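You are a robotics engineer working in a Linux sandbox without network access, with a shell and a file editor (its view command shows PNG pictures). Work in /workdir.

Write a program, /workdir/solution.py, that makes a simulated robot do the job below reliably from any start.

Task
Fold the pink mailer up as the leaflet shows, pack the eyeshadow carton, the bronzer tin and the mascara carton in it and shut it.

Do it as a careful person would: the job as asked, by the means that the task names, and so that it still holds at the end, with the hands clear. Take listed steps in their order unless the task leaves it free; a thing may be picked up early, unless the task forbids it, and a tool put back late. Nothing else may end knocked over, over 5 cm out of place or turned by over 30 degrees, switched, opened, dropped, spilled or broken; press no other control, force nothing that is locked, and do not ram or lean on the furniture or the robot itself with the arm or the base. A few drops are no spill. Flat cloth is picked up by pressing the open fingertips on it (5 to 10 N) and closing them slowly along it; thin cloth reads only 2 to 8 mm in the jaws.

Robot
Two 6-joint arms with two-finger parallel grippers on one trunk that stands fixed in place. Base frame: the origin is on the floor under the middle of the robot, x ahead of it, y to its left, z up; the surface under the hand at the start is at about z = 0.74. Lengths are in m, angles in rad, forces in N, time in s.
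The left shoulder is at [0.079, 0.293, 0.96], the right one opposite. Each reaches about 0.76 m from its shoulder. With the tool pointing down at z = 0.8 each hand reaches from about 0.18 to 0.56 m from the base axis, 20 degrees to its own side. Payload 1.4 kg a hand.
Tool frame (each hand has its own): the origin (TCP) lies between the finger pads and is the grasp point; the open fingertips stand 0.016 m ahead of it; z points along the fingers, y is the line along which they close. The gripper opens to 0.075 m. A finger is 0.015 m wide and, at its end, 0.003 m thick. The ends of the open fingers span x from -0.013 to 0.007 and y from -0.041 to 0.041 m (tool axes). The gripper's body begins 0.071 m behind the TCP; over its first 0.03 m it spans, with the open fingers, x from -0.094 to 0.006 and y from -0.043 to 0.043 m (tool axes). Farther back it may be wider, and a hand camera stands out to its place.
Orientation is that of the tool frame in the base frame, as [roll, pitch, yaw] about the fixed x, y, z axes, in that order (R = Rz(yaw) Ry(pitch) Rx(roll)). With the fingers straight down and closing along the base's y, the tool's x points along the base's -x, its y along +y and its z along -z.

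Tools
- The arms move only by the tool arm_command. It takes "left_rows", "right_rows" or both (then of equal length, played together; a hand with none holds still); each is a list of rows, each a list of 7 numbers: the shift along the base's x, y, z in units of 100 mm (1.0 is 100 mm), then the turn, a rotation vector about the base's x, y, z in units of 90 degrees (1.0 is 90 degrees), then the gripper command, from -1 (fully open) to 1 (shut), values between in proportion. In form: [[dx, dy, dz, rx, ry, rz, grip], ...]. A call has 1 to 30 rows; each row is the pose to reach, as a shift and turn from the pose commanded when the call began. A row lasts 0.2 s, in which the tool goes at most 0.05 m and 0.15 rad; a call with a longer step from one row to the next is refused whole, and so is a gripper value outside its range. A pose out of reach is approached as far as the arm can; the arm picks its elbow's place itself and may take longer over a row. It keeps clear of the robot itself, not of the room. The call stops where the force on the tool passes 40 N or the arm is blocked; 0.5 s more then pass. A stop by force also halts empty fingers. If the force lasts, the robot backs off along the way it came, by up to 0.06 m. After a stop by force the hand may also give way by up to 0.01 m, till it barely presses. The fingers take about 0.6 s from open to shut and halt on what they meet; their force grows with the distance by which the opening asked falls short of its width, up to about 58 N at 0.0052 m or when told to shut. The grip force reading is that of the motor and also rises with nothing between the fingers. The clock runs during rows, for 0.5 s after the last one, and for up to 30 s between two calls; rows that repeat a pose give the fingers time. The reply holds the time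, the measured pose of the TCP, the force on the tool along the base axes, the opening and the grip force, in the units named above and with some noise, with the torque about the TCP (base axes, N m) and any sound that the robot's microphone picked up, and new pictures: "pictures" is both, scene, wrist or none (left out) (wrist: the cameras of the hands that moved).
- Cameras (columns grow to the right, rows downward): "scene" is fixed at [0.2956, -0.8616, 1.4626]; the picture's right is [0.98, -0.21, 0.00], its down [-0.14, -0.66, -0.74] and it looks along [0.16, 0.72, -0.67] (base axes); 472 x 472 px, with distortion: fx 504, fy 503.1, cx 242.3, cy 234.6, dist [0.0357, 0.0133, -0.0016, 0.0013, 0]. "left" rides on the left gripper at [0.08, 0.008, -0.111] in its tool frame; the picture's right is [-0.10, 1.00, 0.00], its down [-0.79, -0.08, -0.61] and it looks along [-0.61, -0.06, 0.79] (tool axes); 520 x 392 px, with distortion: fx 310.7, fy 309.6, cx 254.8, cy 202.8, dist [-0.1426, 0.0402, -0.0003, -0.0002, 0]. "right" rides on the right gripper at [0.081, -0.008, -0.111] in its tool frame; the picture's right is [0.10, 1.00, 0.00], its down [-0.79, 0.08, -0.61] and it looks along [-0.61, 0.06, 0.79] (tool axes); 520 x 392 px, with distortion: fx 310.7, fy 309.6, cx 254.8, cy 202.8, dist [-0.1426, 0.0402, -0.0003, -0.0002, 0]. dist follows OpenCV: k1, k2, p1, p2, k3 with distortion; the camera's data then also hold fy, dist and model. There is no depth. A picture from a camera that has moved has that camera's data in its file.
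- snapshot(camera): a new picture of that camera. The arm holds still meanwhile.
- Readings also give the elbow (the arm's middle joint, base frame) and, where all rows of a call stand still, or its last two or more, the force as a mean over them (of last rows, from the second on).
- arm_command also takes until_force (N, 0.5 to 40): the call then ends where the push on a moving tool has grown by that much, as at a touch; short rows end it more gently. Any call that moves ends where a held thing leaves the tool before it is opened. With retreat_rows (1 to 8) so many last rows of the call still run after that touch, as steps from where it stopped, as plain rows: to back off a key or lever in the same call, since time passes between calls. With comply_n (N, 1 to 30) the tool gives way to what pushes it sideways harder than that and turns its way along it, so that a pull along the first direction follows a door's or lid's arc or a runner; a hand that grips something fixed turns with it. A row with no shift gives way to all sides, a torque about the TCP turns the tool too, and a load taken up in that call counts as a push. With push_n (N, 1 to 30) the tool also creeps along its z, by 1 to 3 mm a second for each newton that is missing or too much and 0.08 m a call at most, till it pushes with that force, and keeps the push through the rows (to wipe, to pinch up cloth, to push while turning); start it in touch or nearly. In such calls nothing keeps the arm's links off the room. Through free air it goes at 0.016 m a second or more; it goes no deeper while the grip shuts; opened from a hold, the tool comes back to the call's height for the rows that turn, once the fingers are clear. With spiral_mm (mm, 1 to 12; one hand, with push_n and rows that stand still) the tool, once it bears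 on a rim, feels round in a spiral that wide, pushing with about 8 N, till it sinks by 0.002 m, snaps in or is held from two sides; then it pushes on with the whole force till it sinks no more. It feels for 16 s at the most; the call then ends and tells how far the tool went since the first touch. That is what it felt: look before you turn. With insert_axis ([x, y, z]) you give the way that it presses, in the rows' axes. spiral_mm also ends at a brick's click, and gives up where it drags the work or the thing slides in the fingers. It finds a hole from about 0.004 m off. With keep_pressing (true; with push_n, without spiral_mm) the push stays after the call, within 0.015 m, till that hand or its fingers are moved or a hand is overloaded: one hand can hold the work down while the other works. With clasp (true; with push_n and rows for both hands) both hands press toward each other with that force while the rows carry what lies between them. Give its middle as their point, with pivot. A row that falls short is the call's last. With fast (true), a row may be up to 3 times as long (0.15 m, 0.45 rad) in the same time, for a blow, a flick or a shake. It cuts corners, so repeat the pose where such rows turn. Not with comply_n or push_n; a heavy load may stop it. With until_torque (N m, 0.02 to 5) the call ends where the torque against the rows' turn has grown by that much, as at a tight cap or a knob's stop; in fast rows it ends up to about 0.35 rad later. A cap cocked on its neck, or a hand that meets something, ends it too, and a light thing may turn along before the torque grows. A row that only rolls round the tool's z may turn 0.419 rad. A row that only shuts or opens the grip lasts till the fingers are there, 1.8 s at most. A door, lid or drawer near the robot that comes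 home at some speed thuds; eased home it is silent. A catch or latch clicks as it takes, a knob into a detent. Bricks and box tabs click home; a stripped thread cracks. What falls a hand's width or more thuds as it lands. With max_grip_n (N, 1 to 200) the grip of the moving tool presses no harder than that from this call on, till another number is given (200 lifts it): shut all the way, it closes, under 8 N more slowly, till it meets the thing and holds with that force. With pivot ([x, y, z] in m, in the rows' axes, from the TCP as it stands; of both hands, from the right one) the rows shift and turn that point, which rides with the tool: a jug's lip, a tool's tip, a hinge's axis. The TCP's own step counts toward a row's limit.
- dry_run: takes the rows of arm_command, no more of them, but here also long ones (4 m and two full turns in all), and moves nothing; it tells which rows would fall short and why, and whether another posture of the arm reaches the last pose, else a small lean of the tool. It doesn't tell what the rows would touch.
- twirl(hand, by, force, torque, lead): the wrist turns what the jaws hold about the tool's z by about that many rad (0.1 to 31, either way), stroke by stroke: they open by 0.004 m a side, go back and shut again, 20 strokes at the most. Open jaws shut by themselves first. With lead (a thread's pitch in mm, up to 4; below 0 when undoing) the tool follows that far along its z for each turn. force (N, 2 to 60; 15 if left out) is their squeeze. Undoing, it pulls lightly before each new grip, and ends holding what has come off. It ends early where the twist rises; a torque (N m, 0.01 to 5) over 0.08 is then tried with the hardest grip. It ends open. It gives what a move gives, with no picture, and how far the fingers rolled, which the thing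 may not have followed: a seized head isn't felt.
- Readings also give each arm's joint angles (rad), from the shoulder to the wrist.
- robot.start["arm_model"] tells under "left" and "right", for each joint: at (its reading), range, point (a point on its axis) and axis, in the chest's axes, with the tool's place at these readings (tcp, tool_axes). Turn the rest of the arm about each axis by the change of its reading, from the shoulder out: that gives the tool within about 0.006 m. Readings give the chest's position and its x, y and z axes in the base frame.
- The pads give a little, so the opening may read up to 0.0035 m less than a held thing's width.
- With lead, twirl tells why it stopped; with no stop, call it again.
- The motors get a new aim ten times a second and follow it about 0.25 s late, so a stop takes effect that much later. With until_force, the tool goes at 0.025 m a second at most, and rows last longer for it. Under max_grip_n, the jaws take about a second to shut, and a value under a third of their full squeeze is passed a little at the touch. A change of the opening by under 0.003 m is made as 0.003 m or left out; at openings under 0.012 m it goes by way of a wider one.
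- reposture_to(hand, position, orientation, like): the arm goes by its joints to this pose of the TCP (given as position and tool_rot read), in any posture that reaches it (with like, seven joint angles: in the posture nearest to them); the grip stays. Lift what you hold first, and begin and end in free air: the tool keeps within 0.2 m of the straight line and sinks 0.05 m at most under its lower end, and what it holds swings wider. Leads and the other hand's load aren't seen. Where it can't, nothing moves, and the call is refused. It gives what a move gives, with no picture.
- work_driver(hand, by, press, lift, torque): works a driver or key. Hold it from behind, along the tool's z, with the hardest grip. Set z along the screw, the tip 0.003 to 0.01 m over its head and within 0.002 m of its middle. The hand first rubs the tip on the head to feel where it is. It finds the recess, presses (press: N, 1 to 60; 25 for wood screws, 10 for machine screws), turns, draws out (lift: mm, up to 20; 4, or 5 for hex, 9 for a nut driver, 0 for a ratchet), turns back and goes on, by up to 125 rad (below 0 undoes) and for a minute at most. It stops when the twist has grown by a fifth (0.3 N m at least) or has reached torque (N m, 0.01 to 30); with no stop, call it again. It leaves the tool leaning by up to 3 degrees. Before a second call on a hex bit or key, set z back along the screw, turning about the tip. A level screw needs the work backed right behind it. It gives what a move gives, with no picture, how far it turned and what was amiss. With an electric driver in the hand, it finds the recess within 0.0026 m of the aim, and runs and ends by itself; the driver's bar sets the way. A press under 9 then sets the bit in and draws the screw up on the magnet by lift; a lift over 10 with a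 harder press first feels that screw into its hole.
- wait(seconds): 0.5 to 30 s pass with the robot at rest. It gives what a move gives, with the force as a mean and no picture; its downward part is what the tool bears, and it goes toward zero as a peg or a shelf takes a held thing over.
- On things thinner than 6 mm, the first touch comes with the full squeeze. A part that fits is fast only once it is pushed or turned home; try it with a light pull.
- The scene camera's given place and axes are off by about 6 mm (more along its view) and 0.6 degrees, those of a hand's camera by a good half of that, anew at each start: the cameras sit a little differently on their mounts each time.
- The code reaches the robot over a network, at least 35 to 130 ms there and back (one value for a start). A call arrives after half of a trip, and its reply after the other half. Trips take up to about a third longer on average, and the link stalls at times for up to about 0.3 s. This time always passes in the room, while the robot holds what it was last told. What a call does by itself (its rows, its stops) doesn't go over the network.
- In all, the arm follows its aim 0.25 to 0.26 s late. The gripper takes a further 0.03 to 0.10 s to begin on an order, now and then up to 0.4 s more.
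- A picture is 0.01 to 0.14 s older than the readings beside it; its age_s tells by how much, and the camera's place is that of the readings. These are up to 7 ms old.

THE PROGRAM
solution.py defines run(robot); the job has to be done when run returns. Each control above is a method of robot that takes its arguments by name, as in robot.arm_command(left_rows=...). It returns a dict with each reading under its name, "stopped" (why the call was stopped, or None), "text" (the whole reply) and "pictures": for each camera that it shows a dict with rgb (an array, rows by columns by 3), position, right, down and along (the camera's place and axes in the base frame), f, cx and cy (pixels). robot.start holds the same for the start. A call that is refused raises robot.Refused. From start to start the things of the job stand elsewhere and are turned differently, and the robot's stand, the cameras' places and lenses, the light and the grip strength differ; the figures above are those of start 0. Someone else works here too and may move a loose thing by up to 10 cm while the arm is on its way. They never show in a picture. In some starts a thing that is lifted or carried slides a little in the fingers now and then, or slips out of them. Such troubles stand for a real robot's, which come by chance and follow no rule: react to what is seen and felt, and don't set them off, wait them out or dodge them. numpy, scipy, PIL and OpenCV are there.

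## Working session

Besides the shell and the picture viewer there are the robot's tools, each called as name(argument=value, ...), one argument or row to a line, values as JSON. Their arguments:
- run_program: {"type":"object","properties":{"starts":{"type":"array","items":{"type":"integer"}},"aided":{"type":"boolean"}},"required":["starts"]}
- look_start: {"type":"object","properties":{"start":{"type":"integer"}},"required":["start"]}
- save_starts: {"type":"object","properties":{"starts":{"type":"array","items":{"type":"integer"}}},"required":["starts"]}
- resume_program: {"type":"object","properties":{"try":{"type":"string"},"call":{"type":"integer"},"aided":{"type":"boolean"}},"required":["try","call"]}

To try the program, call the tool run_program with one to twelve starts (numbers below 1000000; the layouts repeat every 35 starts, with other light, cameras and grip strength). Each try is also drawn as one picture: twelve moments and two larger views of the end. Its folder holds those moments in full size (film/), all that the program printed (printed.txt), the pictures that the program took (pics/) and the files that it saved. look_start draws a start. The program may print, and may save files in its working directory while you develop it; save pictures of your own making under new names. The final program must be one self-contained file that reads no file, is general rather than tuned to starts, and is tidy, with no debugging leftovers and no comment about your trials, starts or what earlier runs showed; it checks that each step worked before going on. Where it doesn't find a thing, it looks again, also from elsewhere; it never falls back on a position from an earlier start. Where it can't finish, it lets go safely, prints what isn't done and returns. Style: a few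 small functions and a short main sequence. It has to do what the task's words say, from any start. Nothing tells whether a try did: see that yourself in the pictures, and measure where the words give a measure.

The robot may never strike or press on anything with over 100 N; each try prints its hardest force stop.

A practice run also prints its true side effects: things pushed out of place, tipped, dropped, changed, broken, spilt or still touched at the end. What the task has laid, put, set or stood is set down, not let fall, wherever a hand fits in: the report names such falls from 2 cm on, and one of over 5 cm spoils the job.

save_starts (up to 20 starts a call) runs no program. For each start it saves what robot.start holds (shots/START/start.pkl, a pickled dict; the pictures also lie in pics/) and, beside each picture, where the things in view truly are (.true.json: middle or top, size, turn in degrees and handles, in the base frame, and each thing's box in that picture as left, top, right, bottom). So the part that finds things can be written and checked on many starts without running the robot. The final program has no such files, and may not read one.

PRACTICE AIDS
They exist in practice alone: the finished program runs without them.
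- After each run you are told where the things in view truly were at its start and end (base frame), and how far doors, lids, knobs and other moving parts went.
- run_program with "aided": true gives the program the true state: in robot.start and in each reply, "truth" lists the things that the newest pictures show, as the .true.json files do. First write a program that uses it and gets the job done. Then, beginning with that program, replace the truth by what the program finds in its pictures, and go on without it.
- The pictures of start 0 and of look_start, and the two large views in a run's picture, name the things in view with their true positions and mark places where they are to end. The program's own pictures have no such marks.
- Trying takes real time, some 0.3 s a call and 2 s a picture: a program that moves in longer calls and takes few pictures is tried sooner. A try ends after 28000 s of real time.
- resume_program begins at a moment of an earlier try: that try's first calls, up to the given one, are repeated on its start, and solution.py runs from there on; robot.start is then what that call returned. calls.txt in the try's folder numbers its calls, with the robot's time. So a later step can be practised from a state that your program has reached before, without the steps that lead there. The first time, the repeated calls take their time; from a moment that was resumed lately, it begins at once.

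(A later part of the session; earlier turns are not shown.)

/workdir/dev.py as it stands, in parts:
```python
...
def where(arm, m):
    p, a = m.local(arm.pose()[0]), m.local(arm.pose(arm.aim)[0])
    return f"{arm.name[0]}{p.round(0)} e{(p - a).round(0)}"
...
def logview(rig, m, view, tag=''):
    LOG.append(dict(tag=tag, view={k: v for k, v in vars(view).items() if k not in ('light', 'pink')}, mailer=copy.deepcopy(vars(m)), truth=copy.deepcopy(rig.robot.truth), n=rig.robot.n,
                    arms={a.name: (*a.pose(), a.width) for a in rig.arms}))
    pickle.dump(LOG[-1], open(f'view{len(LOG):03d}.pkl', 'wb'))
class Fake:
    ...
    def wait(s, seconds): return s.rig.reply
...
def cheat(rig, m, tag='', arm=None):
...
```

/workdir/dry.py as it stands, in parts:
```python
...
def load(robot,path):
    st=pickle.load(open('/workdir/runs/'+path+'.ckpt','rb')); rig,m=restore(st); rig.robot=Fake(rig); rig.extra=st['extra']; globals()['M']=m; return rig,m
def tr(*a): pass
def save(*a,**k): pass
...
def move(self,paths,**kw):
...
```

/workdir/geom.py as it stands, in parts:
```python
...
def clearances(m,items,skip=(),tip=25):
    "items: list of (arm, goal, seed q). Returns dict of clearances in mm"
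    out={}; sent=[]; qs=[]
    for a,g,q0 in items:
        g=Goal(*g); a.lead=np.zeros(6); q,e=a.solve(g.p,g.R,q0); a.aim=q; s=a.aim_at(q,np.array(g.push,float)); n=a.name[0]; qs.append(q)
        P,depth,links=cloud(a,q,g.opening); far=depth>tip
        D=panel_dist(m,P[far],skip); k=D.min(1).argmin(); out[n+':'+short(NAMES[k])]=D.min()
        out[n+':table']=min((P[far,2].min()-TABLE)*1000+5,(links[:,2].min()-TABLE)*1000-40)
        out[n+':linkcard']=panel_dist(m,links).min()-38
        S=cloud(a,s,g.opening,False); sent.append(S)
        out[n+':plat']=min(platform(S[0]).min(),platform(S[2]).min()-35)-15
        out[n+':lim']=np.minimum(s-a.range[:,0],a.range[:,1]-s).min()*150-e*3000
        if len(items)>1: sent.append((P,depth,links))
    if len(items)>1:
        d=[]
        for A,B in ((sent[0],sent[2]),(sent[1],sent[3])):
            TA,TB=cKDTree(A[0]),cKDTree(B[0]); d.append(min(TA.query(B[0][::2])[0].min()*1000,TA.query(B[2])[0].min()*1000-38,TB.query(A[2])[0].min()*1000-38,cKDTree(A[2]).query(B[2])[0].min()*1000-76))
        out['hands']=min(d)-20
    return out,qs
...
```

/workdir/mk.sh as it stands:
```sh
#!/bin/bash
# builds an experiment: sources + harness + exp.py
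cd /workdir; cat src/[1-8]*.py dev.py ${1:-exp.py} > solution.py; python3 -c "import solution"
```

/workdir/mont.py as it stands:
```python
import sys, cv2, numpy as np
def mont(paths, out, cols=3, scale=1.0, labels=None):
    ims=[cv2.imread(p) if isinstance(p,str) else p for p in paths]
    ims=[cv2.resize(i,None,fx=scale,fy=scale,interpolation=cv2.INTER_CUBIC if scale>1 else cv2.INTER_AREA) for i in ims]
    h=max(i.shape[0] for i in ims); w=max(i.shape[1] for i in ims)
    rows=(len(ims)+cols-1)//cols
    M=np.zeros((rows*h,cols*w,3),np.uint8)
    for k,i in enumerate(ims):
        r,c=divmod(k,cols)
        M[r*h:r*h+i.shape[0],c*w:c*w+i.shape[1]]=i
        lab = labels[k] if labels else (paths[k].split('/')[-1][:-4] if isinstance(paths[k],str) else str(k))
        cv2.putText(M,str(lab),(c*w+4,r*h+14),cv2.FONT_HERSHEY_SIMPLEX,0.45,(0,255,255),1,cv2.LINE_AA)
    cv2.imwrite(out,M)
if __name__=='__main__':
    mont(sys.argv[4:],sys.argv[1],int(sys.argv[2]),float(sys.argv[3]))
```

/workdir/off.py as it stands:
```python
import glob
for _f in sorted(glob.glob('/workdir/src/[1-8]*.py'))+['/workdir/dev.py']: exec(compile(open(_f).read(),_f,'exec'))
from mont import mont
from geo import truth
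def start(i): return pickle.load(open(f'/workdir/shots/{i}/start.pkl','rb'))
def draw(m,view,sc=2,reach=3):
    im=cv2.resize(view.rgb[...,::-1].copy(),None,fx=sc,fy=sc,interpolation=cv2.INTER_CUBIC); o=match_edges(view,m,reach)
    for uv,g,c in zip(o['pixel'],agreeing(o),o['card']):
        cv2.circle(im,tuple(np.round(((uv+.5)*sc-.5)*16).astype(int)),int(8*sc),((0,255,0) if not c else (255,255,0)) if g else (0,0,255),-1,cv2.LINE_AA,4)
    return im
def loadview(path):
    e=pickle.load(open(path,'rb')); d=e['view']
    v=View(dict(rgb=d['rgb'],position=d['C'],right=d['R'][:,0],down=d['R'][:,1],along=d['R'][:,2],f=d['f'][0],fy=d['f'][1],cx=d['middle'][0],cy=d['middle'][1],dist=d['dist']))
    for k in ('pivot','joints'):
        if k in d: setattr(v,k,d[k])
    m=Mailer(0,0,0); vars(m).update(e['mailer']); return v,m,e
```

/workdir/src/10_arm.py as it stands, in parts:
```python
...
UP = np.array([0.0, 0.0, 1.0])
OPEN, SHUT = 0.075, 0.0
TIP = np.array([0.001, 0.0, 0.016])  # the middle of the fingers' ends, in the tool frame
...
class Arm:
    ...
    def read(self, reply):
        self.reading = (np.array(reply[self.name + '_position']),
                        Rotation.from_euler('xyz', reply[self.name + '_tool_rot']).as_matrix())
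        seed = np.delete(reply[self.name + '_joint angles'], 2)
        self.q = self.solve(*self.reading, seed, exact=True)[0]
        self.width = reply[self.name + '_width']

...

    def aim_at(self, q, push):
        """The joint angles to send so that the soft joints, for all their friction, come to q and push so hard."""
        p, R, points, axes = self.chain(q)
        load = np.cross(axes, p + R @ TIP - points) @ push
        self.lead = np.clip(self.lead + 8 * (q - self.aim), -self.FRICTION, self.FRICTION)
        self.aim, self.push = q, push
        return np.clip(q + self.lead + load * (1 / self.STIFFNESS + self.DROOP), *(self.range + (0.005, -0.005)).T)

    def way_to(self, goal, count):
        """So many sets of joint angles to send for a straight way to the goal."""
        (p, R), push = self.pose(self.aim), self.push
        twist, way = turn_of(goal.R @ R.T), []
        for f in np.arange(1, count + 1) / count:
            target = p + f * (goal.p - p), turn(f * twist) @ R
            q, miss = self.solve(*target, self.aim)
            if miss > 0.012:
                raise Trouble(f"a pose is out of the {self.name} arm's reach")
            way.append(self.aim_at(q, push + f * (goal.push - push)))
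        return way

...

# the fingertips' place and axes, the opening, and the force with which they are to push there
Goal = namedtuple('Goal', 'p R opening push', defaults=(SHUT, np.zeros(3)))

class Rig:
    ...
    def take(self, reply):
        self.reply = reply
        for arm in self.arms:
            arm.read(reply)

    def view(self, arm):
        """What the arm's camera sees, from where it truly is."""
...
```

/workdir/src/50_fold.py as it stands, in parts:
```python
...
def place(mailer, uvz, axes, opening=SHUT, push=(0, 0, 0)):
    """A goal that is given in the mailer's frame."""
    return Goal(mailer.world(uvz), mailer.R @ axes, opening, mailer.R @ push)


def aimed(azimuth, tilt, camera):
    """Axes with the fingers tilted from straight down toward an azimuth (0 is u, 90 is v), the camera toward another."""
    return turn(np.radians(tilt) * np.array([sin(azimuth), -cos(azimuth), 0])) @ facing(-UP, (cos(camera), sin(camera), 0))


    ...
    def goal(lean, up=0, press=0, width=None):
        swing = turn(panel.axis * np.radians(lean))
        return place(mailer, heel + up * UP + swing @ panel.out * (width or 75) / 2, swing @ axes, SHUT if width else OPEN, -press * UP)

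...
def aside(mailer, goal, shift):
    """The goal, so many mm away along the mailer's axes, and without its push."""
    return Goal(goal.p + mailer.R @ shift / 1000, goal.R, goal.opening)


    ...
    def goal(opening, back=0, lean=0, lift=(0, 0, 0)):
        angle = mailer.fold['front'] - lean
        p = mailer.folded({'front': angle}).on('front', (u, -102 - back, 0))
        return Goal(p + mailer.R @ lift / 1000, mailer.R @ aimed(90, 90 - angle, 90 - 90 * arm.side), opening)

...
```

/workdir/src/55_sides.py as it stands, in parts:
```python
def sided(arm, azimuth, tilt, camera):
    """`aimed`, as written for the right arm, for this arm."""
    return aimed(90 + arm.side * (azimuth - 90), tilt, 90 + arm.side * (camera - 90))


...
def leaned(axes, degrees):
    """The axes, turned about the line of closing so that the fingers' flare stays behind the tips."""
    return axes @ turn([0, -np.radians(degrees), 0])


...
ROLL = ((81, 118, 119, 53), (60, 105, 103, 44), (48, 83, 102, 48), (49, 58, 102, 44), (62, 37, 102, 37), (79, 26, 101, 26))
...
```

View /tmp/a.png

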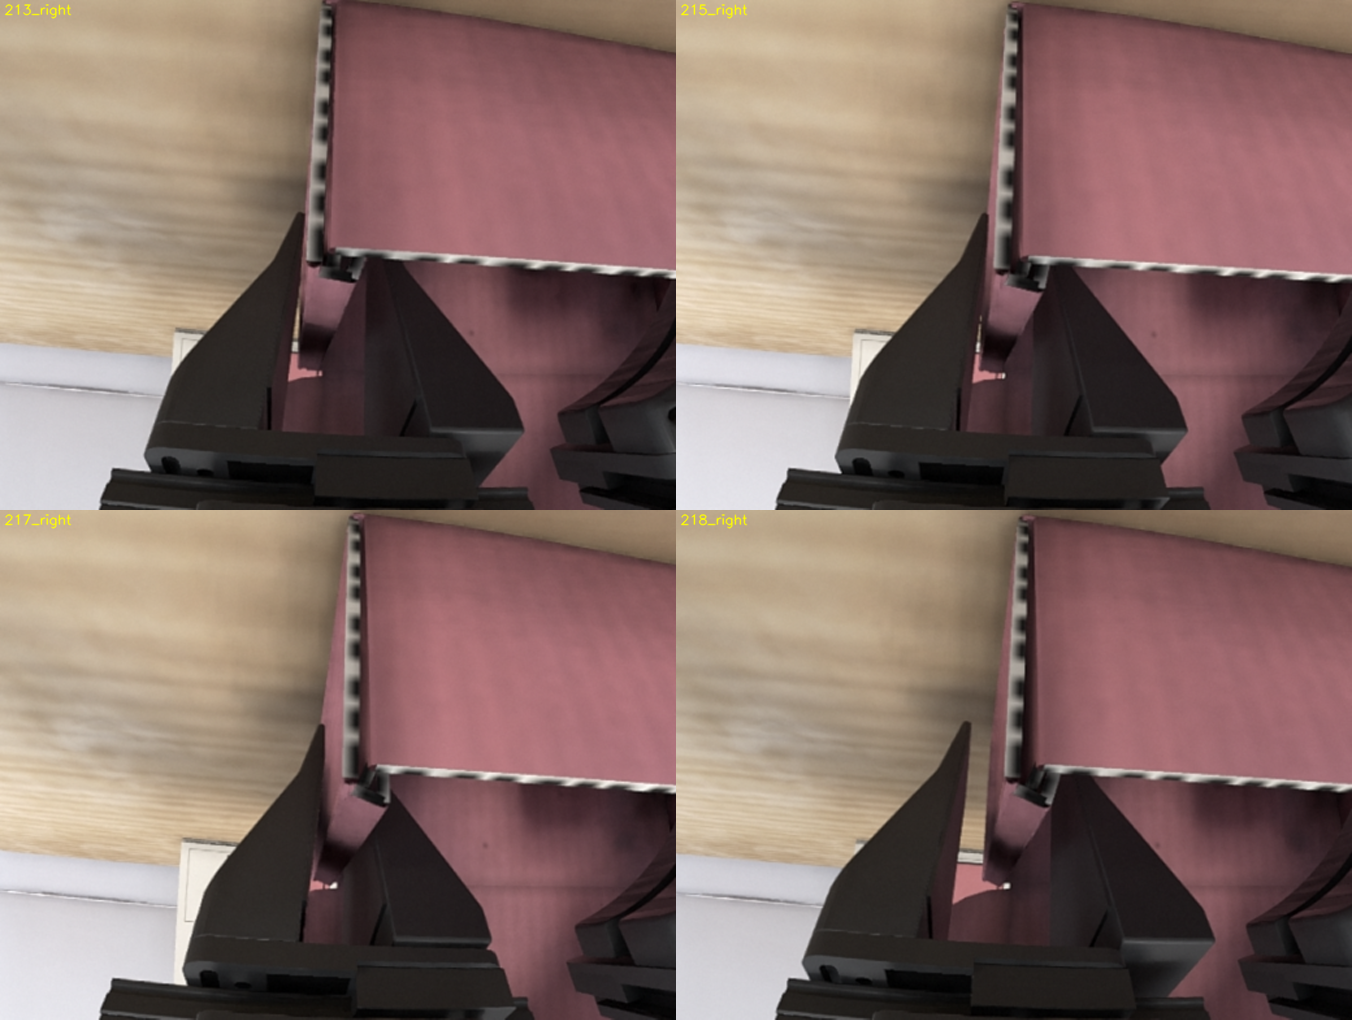

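```bash
cd /workdir
python3 - <<'E'
p='src/10_arm.py'; s=open(p).read()
s=s.replace('''    def aim_at(self, q, push):''','''    def aim_at(self, q, push, behind=0):''')
s=s.replace("load = np.cross(axes, p + R @ TIP - points) @ push","load = np.cross(axes, p + R @ TIP - behind * R[:, 2] - points) @ push")
s=s.replace("way.append(self.aim_at(q, push + f * (goal.push - push)))","way.append(self.aim_at(q, push + f * (goal.push - push), goal.behind))")
s=s.replace('''# the fingertips' place and axes, the opening, and the force with which they are to push there
Goal = namedtuple('Goal', 'p R opening push', defaults=(SHUT, np.zeros(3)))''','''# the fingertips' place and axes, the opening, the force with which the hand is to push, and how far behind the tips
Goal = namedtuple('Goal', 'p R opening push behind', defaults=(SHUT, np.zeros(3), 0))''')
open(p,'w').write(s)
p='dev.py'; s=open(p).read()
s+='''def heard(rig): return str([t for t in rig.reply['text'].split('\\n') if not re.match('(time|left|right|chest)', t)] + [k for k in rig.reply if not re.match('(time|left|right|chest|text|stopped|pictures|truth)', k)])
'''
open(p,'w').write(s)
E
cat > exp.py <<'E'
def run(robot):
    rig, m = load(robot, '044_start19/up')
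    L, R = rig.arms
    arm, s, mailer = R, 1, m
    def astride(u0, z0, u1, z1, opening=None, lean=28, v=0):
        axes = leaned(sided(arm, 180, np.degrees(np.arctan2(z0 - z1, u1 - u0)), 270), lean)
        return place(mailer, (s * (u0 + u1) / 2, v, (z0 + z1) / 2), axes, min(OPEN, np.hypot(u1 - u0, z1 - z0) / 1000) if opening is None else opening)
    def show(t): tr(rig, f'{t} w{arm.width * 1000:.1f} ' + where(arm, mailer) + heard(rig))
    rig.move({arm: [astride(*ROLL[0])]}, rest=3, max_grip_n=15)
    rig.move({arm: [astride(*k) for k in ROLL[1:]]+[astride(79, 20, 101, 20,None,42,20)]}, step=0.008, pictures='wrist')
    show('roll')
    save(rig,m,'rolled')
    rig.move({arm: [astride(89, 20, 99, 20, SHUT,42,20)]}, rest=5, max_grip_n=35, pictures='wrist'); show('G35')
    rig.move({arm: [astride(89, 20, 101, 20, 0.013,42,20)]}, rest=2, pictures='wrist'); show('13')
    for F in (5,12,20):
        g=astride(89, 13, 101, 13, 0.013,42,20)._replace(push=-F*UP,behind=.084)
        rig.move({arm: [g]}, step=.005, rest=2, pictures='wrist'); show(f'F{F}')
    for G in (15,35):
        rig.move({arm: [g._replace(opening=SHUT)]}, rest=5, max_grip_n=G, pictures='wrist'); show(f'G{G}')
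    rig.move({arm: [g._replace(opening=.013)]}, rest=3, pictures='wrist'); show(f'13')
    rig.move({arm: [astride(79, 20, 109, 20,None,42,20)]}, rest=3, pictures='wrist'); show('opened')
    rig.move({arm: [astride(59, 110, 129, 110,None,28,-30)]},pictures='both')
    cheat(rig,m); save(rig,m,'sideR')
E
./mk.sh && python3 dry.py
```

```text
run:10 hands=0
run:13 r:RBE=-0
run:14 r:RFE=0
run:17 r:RFE=0
run:17 r:RFE=0
run:17 r:RFE=0 r:plat=1
run:19 r:RFE=-1 r:plat=1
run:19 r:RFE=-1 r:plat=1
run:20 r:RFE=0 r:plat=1
dry ok
```

resume_program(
  try="044_start19",
  call=165,
  aided=true,
)

```text
start 19: the program ran to its end; ended at 456 s after 14 calls; force stops 0; side effects: gift is still touched; picture: runs/045_start19/film.png
truly, at the start (base frame, m): pink mailer middle [0.379, -0.035, 0.741], turned -87.0 degrees; eyeshadow carton middle [0.289, 0.272, 0.748], turned 73.0 degrees; pink mailer inside top [0.383, -0.035, 0.743], turned -87.0 degrees; bronzer tin middle [0.4, 0.297, 0.748], turned -75.0 degrees; mascara carton middle [0.331, -0.357, 0.749], turned -54.0 degrees; pink mailer right front ear middle [0.295, -0.16, 0.741], turned to -0.0 degrees (shut 90.0, open 0.0); pink mailer left front ear middle [0.283, 0.08, 0.741], turned to -0.0 degrees (shut 90.0, open 0.0); pink mailer left wall top middle [0.37, 0.137, 0.741], turned to 0.0 degrees (shut 90.0, open 0.0); pink mailer left outer wall middle [0.372, 0.099, 0.741], turned to -0.0 degrees (shut 90.0, open 0.0); pink mailer left inner wall middle [0.368, 0.176, 0.741], turned to 0.0 degrees (shut 90.0, open 0.0); pink mailer right outer wall middle [0.386, -0.169, 0.741], turned to -0.0 degrees (shut 90.0, open 0.0); pink mailer front wall middle [0.288, -0.04, 0.741],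 turned to 0.0 degrees (shut 90.0, open 0.0); pink mailer right wall top middle [0.388, -0.208, 0.741], turned to 0.0 degrees (shut 90.0, open 0.0); pink mailer right inner wall middle [0.39, -0.246, 0.741], turned to 0.0 degrees (shut 90.0, open 0.0); pink mailer left back ear middle [0.464, 0.089, 0.741], turned to 0.0 degrees (shut 90.0, open 0.0); pink mailer right back ear middle [0.476, -0.15, 0.741], turned to 0.0 degrees (shut 90.0, open 0.0)
truly, at the end (base frame, m): pink mailer middle [0.39, 0.017, 0.741], turned -89.0 degrees; eyeshadow carton middle [0.289, 0.272, 0.748], turned 73.0 degrees; pink mailer inside top [0.394, 0.017, 0.743], turned -89.0 degrees; bronzer tin middle [0.4, 0.297, 0.748], turned -75.0 degrees; mascara carton middle [0.331, -0.357, 0.749], turned -54.0 degrees; pink mailer left front ear middle [0.354, 0.109, 0.777], turned to 95.0 degrees (shut 90.0, open 0.0); pink mailer right inner wall middle [0.393, -0.092, 0.816], turned to 64.9 degrees (shut 90.0, open 0.0); pink mailer left back ear middle [0.424, 0.112, 0.779], turned to 91.7 degrees (shut 90.0, open 0.0); pink mailer front wall middle [0.331, 0.015, 0.777], turned to 85.5 degrees (shut 90.0, open 0.0); pink mailer left outer wall middle [0.387, 0.151, 0.742], turned to 0.1 degrees (shut 90.0, open 0.0); pink mailer right front ear middle [0.358, -0.079, 0.777], turned to 89.5 degrees (shut 90.0, open 0.0); pink mailer right wall top middle [0.394, -0.126, 0.8], turned to 43.8 degrees (shut 90.0, open 0.0); pink mailer back wall middle [0.451, 0.018, 0.777], turned to 82.3 degrees (shut 90.0, open 0.0); pink mailer right outer wall middle [0.393, -0.104, 0.769], turned to 51.3 degrees (shut 90.0, open 0.0); pink mailer right lid wing middle [0.466, -0.095, 0.866],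 turned to 0.0 degrees (shut 90.0, open 0.0); pink mailer right back ear middle [0.429, -0.079, 0.779], turned to 86.1 degrees (shut 90.0, open 0.0)
truly, parts that move: pink mailer right front ear turns from 90 (shut) to 0 (open) degrees: -0 at the start, -0 to 95.4 on the way, 89.5 at the end; pink mailer left front ear turns from 90 (shut) to 0 (open) degrees: -0 at the start, -0 to 95.1 on the way, 95 at the end; pink mailer left wall top turns from 90 (shut) to 0 (open) degrees: 0 at the start, -0.2 to 0 on the way, -0.2 at the end; pink mailer left outer wall turns from 90 (shut) to 0 (open) degrees: -0 at the start, -0 to 0.2 on the way, 0.1 at the end; pink mailer left inner wall turns from 90 (shut) to 0 (open) degrees: 0 at the start, 0 to 0.2 on the way, 0.1 at the end; pink mailer right outer wall turns from 90 (shut) to 0 (open) degrees: -0 at the start, -0 to 90.6 on the way, 51.3 at the end; pink mailer front wall turns from 90 (shut) to 0 (open) degrees: 0 at the start, 0 to 92.4 on the way, 85.5 at the end; pink mailer right wall top turns from 90 (shut) to 0 (open) degrees: 0 at the start, -0.1 to 80 on the way, 43.8 at the end
roll w20.7 r[88. 16. 19.] e[-2. -4. -1.][] @390,17,0,-89,0 BW=82 FW=86 LBE=92 LFE=95 RBE=89 RFE=90 RIW=91 ROW=89 RWT=78
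[ckpt rolled call 168 t=438]
G35 w8.7 r[92. 16. 20.] e[ 0. -2.  0.][] RIW=111 RWT=69
13 w12.6 r[91. 17. 20.] e[-3. -3. -0.][] RIW=108
F5 w12.6 r[92. 18. 19.] e[-5. -3.  6.][] 
F12 w12.6 r[89. 18. 19.] e[-6. -2.  6.][] 
F20 w12.9 r[91. 17. 15.] e[-4. -3.  2.][] 
G15 w11.7 r[91. 16. 15.] e[-4. -4.  2.][] 
G35 w9.6 r[91. 16. 15.] e[-4. -4.  2.][] RIW=110
13 w12.6 r[91. 16. 15.] e[-4. -4.  2.][] 
opened w30.6 r[89. 20. 21.] e[-5.  0.  1.][] 
==  RBE=86 RIW=65 ROW=51 RWT=44
[ckpt sideR call 179 t=456]
```

```bash
cd /workdir/runs/045_start19/pics; python3 /workdir/mont.py /tmp/a.png 2 1.2 $(ls *right.png | tail -11 | sed -n '1p;6p;8p;11p')
```

```text
(no output)
```

View /tmp/a.png

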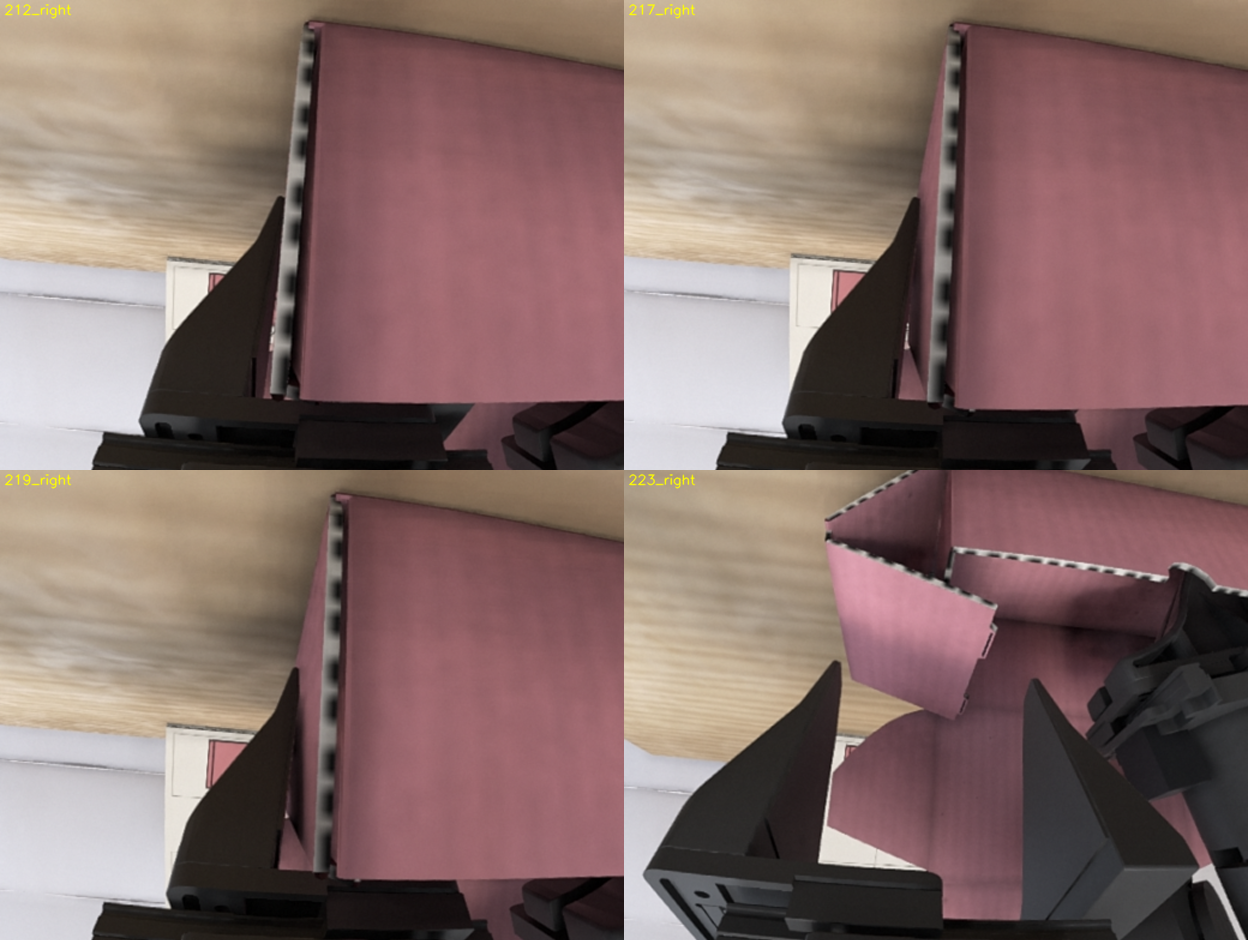

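```bash
cd /workdir && cat > exp.py <<'E'
def run(robot):
    rig, m = load(robot, '045_start19/rolled')
    L, R = rig.arms
    arm, s, mailer = R, 1, m
    m.fold.update({'right outer wall':90,'right wall top':75,'right inner wall':100})
    def astride(u0, z0, u1, z1, opening=None, lean=28, v=0):
        axes = leaned(sided(arm, 180, np.degrees(np.arctan2(z0 - z1, u1 - u0)), 270), lean)
        return place(mailer, (s * (u0 + u1) / 2, v, (z0 + z1) / 2), axes, min(OPEN, np.hypot(u1 - u0, z1 - z0) / 1000) if opening is None else opening)
    def show(t):
        rig.take(rig.robot.wait(seconds=.5)); logview(rig,m,rig.view(L),t); T=rig.robot.truth
        print(f'{t} w{arm.width * 1000:.1f} ' + where(arm, mailer) + heard(rig), [T['right '+k]['now'] for k in ('outer wall','wall top','inner wall')])
    hold=place(m,(-56,-19,3),sided(R,11,15,188))
    rig.move({L:[aside(m,hold,(0,0,0)),aside(m,hold,(0,0,40)),place(m,(-5,-3,55),aimed(0,20,180)),place(m,(-5,-3,55),aimed(0,20,180),OPEN)]},rest=3)
    show('before')
    save(rig,m,'watch')
    for G in (15,22,35):
        rig.move({arm: [astride(89, 20, 99, 20, SHUT,42,20)]}, rest=5, max_grip_n=G); show(f'G{G}')
    rig.move({arm: [astride(89, 20, 99, 20, SHUT,42,20)]}, rest=5, max_grip_n=4); show(f'G4')
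    rig.move({arm: [astride(89, 20, 101, 20, 0.013,42,20)]}, rest=2, max_grip_n=30); show('13')
    for F in (20,30):
        g=astride(89, 13, 101, 13, 0.013,42,20)._replace(push=-F*UP,behind=.084)
        rig.move({arm: [g]}, step=.005, rest=2); show(f'F{F}')
    for G in (8,20):
        rig.move({arm: [g._replace(opening=SHUT)]}, rest=5, max_grip_n=G); show(f'G{G}')
E
./mk.sh && python3 dry.py | tail -3
```

```text
run:13 hands=-34 r:ROW=1Traceback (most recent call last):
  File "/workdir/dry.py", line 30, in <module>
    exec(open('/workdir/'+(sys.argv[1] if len(sys.argv)>1 else 'exp.py')).read()); run(None); print('dry ok')
                                                                                   ~~~^^^^^^
  File "<string>", line 14, in run
  File "<string>", line 10, in show
  File "/workdir/dev.py", line 58, in logview
    pickle.dump(LOG[-1], open(f'view{len(LOG):03d}.pkl', 'wb'))
    ~~~~~~~~~~~^^^^^^^^^^^^^^^^^^^^^^^^^^^^^^^^^^^^^^^^^^^^^^^^
AttributeError: Can't get local object 'Fake.__init__.<locals>.<lambda>'
```

```bash
cd /workdir && sed -i 's/(-5,-3,55),aimed(0,20,180)/(-40,-3,50),aimed(0,22,180)/g' exp.py && sed -i 's/^def tr(\*a): pass/def tr(*a): pass\ndef logview(*a): pass/' dry.py && ./mk.sh && python3 dry.py | grep -v "^[A-Zb0-9]"
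```

```text
run:13 hands=-3 r:ROW=1
run:17 r:ROW=-1
run:17 r:ROW=-1
run:17 r:ROW=-1
run:18 r:ROW=-1
run:19 r:RIW=-1
run:22 r:RIW=-1 r:plat=1
run:22 r:plat=-15 r:RIW=-1
run:24 r:plat=-15 r:RIW=-1
run:24 r:plat=-15 r:RIW=-1
dry ok
```

```bash
cd /workdir && sed -i 's/for F in (20,30)/for F in (20,27)/' exp.py && sed -i 's/s=a.aim_at(q,np.array(g.push,float))/s=a.aim_at(q,np.array(g.push,float),g.behind)/' geom.py && ./mk.sh
```

```text
(no output)
```

resume_program(
  try="045_start19",
  call=168,
  aided=true,
)

```text
start 19: the program ran to its end; ended at 470 s after 30 calls; force stops 0; side effects: gift right side is still touched; gift right inner is still touched; gift right roll is still touched; picture: runs/046_start19/film.png
truly, at the start (base frame, m): pink mailer middle [0.379, -0.035, 0.741], turned -87.0 degrees; eyeshadow carton middle [0.289, 0.272, 0.748], turned 73.0 degrees; pink mailer inside top [0.383, -0.035, 0.743], turned -87.0 degrees; bronzer tin middle [0.4, 0.297, 0.748], turned -75.0 degrees; mascara carton middle [0.331, -0.357, 0.749], turned -54.0 degrees; pink mailer right front ear middle [0.295, -0.16, 0.741], turned to -0.0 degrees (shut 90.0, open 0.0); pink mailer left front ear middle [0.283, 0.08, 0.741], turned to -0.0 degrees (shut 90.0, open 0.0); pink mailer left wall top middle [0.37, 0.137, 0.741], turned to 0.0 degrees (shut 90.0, open 0.0); pink mailer left outer wall middle [0.372, 0.099, 0.741], turned to -0.0 degrees (shut 90.0, open 0.0); pink mailer left inner wall middle [0.368, 0.176, 0.741], turned to 0.0 degrees (shut 90.0, open 0.0); pink mailer right outer wall middle [0.386, -0.169, 0.741], turned to -0.0 degrees (shut 90.0, open 0.0); pink mailer front wall middle [0.288, -0.04,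 0.741], turned to 0.0 degrees (shut 90.0, open 0.0); pink mailer right wall top middle [0.388, -0.208, 0.741], turned to 0.0 degrees (shut 90.0, open 0.0); pink mailer right inner wall middle [0.39, -0.246, 0.741], turned to 0.0 degrees (shut 90.0, open 0.0); pink mailer left back ear middle [0.464, 0.089, 0.741], turned to 0.0 degrees (shut 90.0, open 0.0); pink mailer right back ear middle [0.476, -0.15, 0.741], turned to 0.0 degrees (shut 90.0, open 0.0)
truly, at the end (base frame, m): pink mailer middle [0.392, 0.015, 0.741], turned -88.0 degrees; eyeshadow carton middle [0.289, 0.272, 0.748], turned 73.0 degrees; pink mailer inside top [0.396, 0.015, 0.743], turned -88.0 degrees; bronzer tin middle [0.4, 0.297, 0.748], turned -75.0 degrees; mascara carton middle [0.331, -0.357, 0.749], turned -54.0 degrees; pink mailer right outer wall middle [0.395, -0.083, 0.777], turned to 90.4 degrees (shut 90.0, open 0.0); pink mailer right inner wall middle [0.395, -0.075, 0.78], turned to 109.3 degrees (shut 90.0, open 0.0); pink mailer right front ear middle [0.361, -0.08, 0.777], turned to 90.9 degrees (shut 90.0, open 0.0); pink mailer right wall top middle [0.395, -0.079, 0.814], turned to 68.9 degrees (shut 90.0, open 0.0); pink mailer left front ear middle [0.355, 0.107, 0.777], turned to 94.9 degrees (shut 90.0, open 0.0); pink mailer left back ear middle [0.425, 0.11, 0.779], turned to 91.6 degrees (shut 90.0, open 0.0); pink mailer front wall middle [0.333, 0.013, 0.777], turned to 85.6 degrees (shut 90.0, open 0.0); pink mailer back wall middle [0.453, 0.017, 0.777], turned to 82.3 degrees (shut 90.0, open 0.0); pink mailer left outer wall middle [0.388, 0.149, 0.742], turned to 0.0 degrees (shut 90.0, open 0.0); pink mailer lid middle [0.465, 0.018, 0.866], turned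 to 0.1 degrees (shut 90.0, open 0.0); pink mailer right lid wing middle [0.469, -0.096, 0.866], turned to 0.0 degrees (shut 90.0, open 0.0)
truly, parts that move: pink mailer right front ear turns from 90 (shut) to 0 (open) degrees: -0 at the start, -0 to 95.4 on the way, 90.9 at the end; pink mailer left front ear turns from 90 (shut) to 0 (open) degrees: -0 at the start, -0 to 95 on the way, 94.9 at the end; pink mailer left wall top turns from 90 (shut) to 0 (open) degrees: 0 at the start, -0.2 to 0 on the way, -0.2 at the end; pink mailer left outer wall turns from 90 (shut) to 0 (open) degrees: -0 at the start, -0.1 to 0.1 on the way, 0 at the end; pink mailer left inner wall turns from 90 (shut) to 0 (open) degrees: 0 at the start, 0 to 0 on the way, 0 at the end; pink mailer right outer wall turns from 90 (shut) to 0 (open) degrees: -0 at the start, -0 to 90.6 on the way, 90.4 at the end; pink mailer front wall turns from 90 (shut) to 0 (open) degrees: 0 at the start, 0 to 85.9 on the way, 85.6 at the end; pink mailer right wall top turns from 90 (shut) to 0 (open) degrees: 0 at the start, 0 to 80 on the way, 68.9 at the end
before w20.7 r[89. 16. 20.] e[-1. -4. -0.][] [89.2, 77.9, 91.3]
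[ckpt watch call 171 t=443]
G15 w8.7 r[91. 19. 20.] e[-2.  0.  0.][] [90.0, 69.6, 110.5]
G22 w8.7 r[91. 19. 20.] e[-3. -1. -0.][] [90.0, 69.6, 110.4]
G35 w8.7 r[91. 19. 20.] e[-3. -1. -0.][] [90.0, 69.6, 110.4]
G4 w8.7 r[92. 19. 20.] e[-2. -1. -0.][] [90.0, 69.6, 110.4]
13 w12.6 r[92. 19. 20.] e[-3. -1.  0.][] [89.7, 68.9, 107.6]
F20 w12.9 r[91. 18. 16.] e[-4. -2.  3.][] [89.8, 69.7, 107.0]
F27 w12.9 r[91. 18. 15.] e[-4. -2.  2.][] [89.7, 69.8, 107.0]
G8 w10.8 r[91. 18. 14.] e[-4. -2.  1.][] [90.2, 69.2, 108.8]
G20 w10.2 r[91. 18. 14.] e[-4. -2.  1.][] [90.4, 68.9, 109.3]
```

```bash
cd /workdir && python3 - <<'E'
import pickle,cv2,numpy as np
from mont import mont
ims=[];lab=[]
for k in (1,3,6,8,10):
    e=pickle.load(open(f'runs/046_start19/view{k:03d}.pkl','rb')); im=e['view']['rgb'][...,::-1]
    if k==1: ims.append(cv2.resize(im,(660,500))); lab.append('full')
    c=im[110:290,140:380].astype(np.float32); c=np.clip(c*1.7,0,255).astype(np.uint8)
    ims.append(cv2.resize(c,None,fx=2.75,fy=2.75,interpolation=cv2.INTER_CUBIC)); lab.append(e['tag'])
mont(ims,'/tmp/a.png',2,1,lab)
E
```

```text
(no output)
```

View /tmp/a.png

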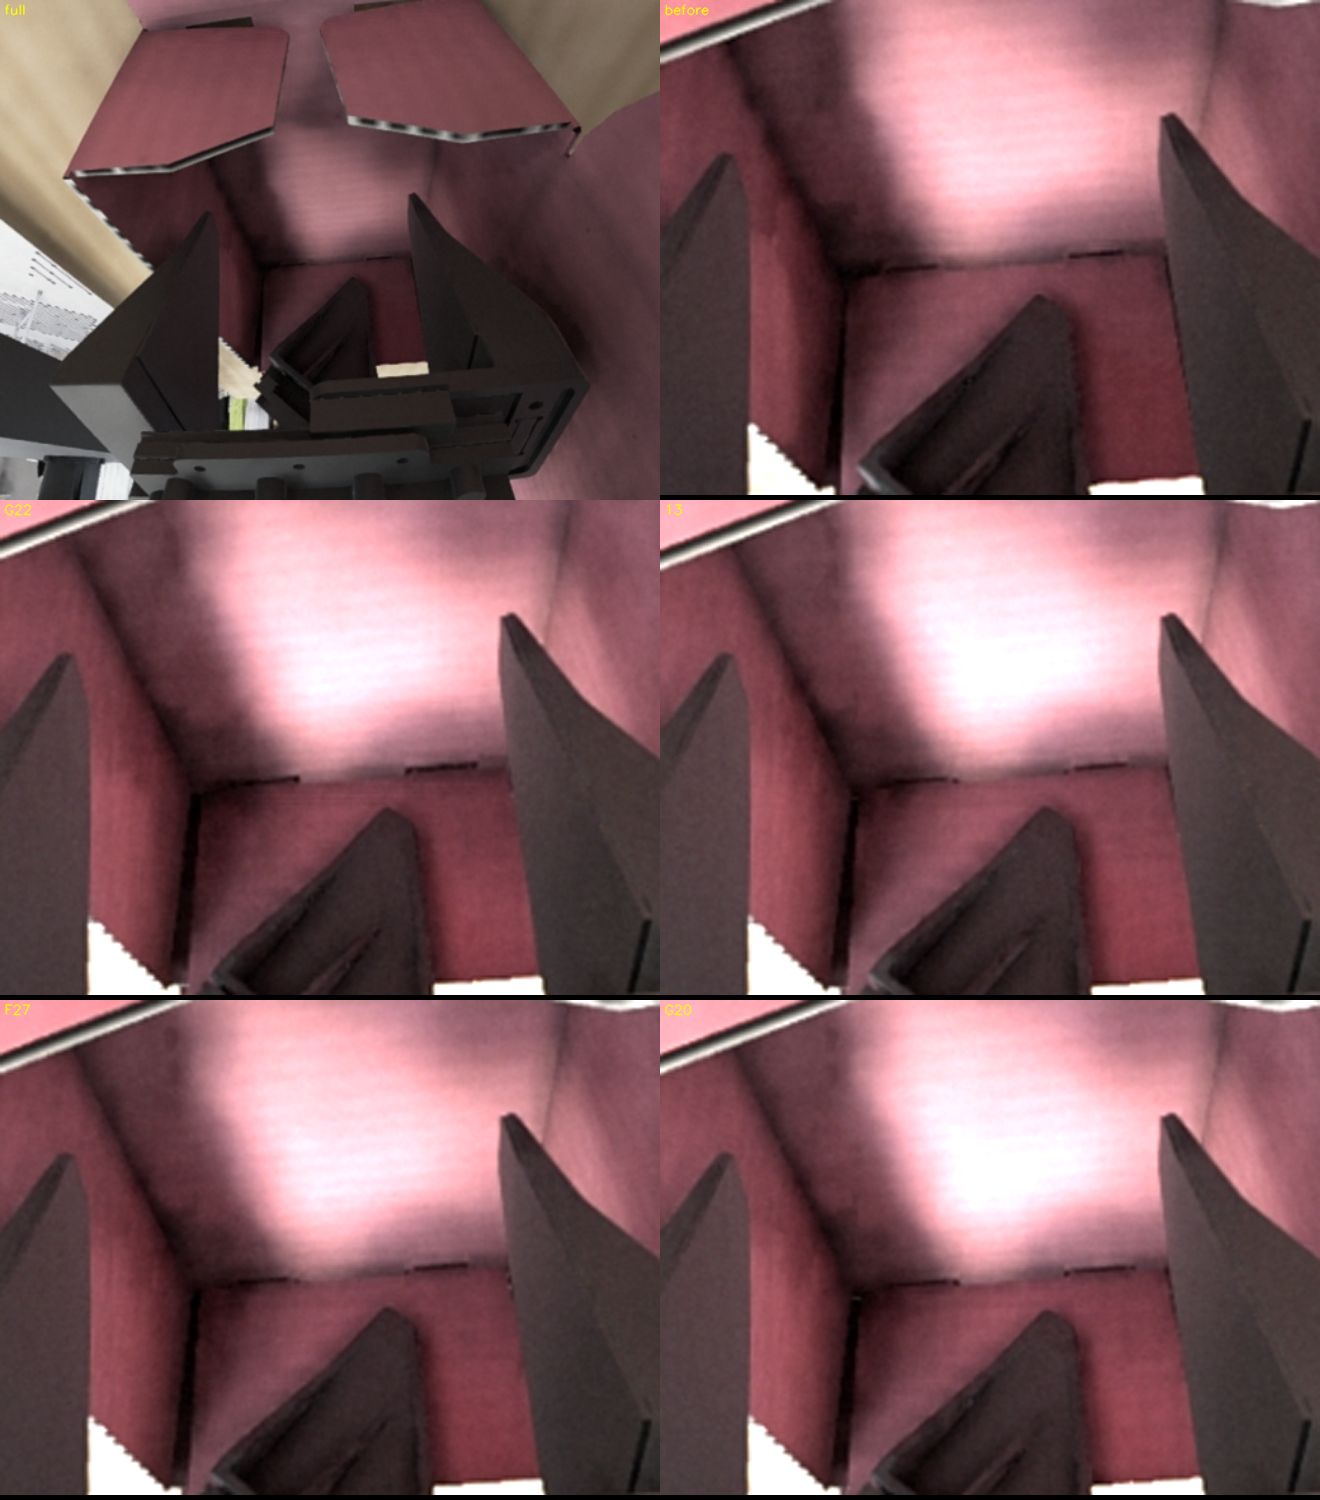

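```bash
cd /workdir && python3 - <<'E'
import pickle,cv2,numpy as np
from mont import mont
def z(p,x,y,w=110,h=80,s=6):
    im=cv2.imread(p)[y:y+h,x:x+w]; return cv2.resize(im,None,fx=s,fy=s,interpolation=cv2.INTER_CUBIC)
mont([z('runs/041_start19/pics/198_left.png',130,50),z('runs/041_start19/pics/198_left.png',290,60),z('runs/045_start19/pics/223_right.png',240,110,110,110,5),z('runs/041_start19/pics/198_right.png',370,170,100,100,5)],'/tmp/a.png',2,1,list('abcd'))
E
```

```text
(no output)
```

View /tmp/a.png

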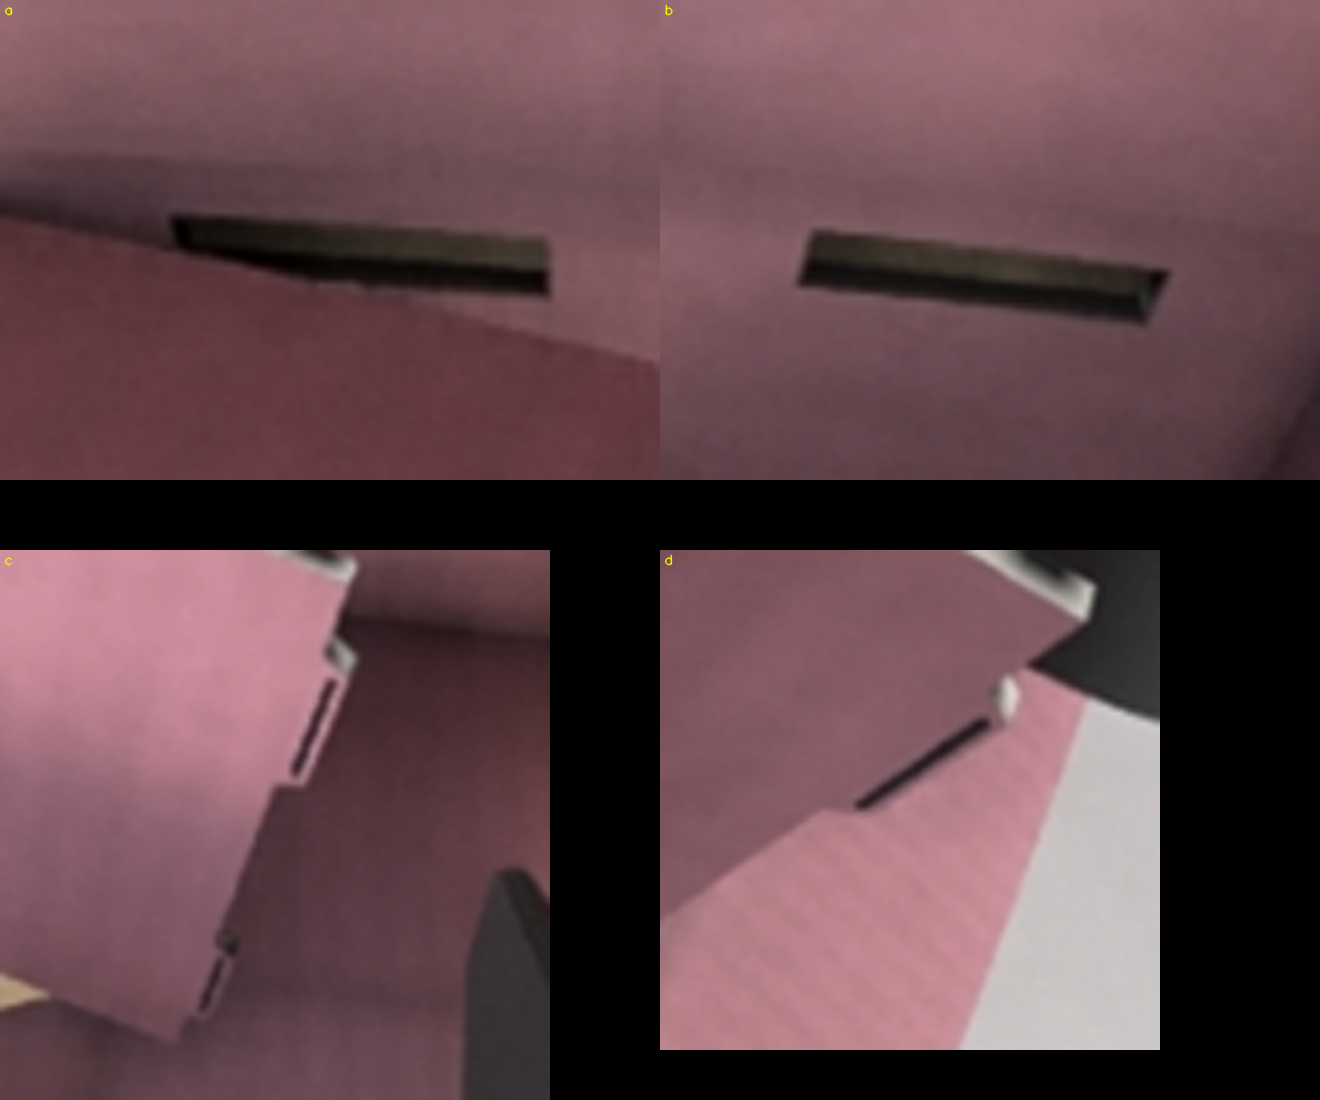

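```bash
cd /workdir
cat > exp.py <<'E'
def run(robot):
    rig, m = load(robot, '046_start19/watch')
    L, R = rig.arms
    arm, s, mailer = R, 1, m
    def astride(u0, z0, u1, z1, opening=None, lean=28, v=0):
        axes = leaned(sided(arm, 180, np.degrees(np.arctan2(z0 - z1, u1 - u0)), 270), lean)
        return place(mailer, (s * (u0 + u1) / 2, v, (z0 + z1) / 2), axes, min(OPEN, np.hypot(u1 - u0, z1 - z0) / 1000) if opening is None else opening)
    def show(t):
        rig.take(rig.robot.wait(seconds=.5)); logview(rig,m,rig.view(L),t); T=rig.robot.truth
        print(f'{t} w{arm.width * 1000:.1f} ' + where(arm, mailer) + heard(rig), [T['right '+k]['now'] for k in ('outer wall','wall top','inner wall')],T['pink mailer']['tilt'])
    def move(g,**k):
        rig.move({arm:[g]},**k)
        if heard(rig)!='[]': print(heard(rig))
    move(astride(79,14,113,23,None,28,8),step=.006,rest=2); show('slant')
    for G in (7,12,18,28):
        move(astride(88,14,113,21,SHUT,28,8),rest=6,max_grip_n=G); show(f'G{G}')
    move(astride(88,14,113,21,SHUT,28,8)._replace(push=-14*UP),rest=2); show('down')
    move(astride(88,14,113,21,SHUT,28,8)._replace(push=-14*UP),rest=4,max_grip_n=8); show('down G8')
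    move(astride(75,20,125,20,None,28,8),rest=3); show('open')
E
./mk.sh && python3 dry.py | grep -v "^[A-Zb0-9sdo]"
```

```text
move:12 hands=-38 r:RWT=-0
['']Traceback (most recent call last):
  File "/workdir/dry.py", line 31, in <module>
    exec(open('/workdir/'+(sys.argv[1] if len(sys.argv)>1 else 'exp.py')).read()); run(None); print('dry ok')
                                                                                   ~~~^^^^^^
  File "<string>", line 14, in run
  File "<string>", line 10, in show
KeyError: 'tilt'
```

```bash
cd /workdir && python3 - <<'E'
s=open('exp.py').read()
s=s.replace("rig.view(L)","rig.view(R)").replace("T['pink mailer']['tilt']","T['pink mailer'].get('tilt')")
s=s.replace("    move(astride(79,14","    rig.move({L:[place(m,(-110,-3,130),aimed(0,25,180),OPEN)]})\n    move(astride(79,14")
open('exp.py','w').write(s)
E
./mk.sh && python3 dry.py | grep  "^[rm]"
```

```text
run:14 r:ROW=1
move:12 r:RWT=-0
move:12 r:RIW=-1
move:12 r:ROW=-1
move:12 r:RIW=-1
move:12 r:RIW=-1
move:12 r:RIW=-1
move:12 r:RIW=-1
```

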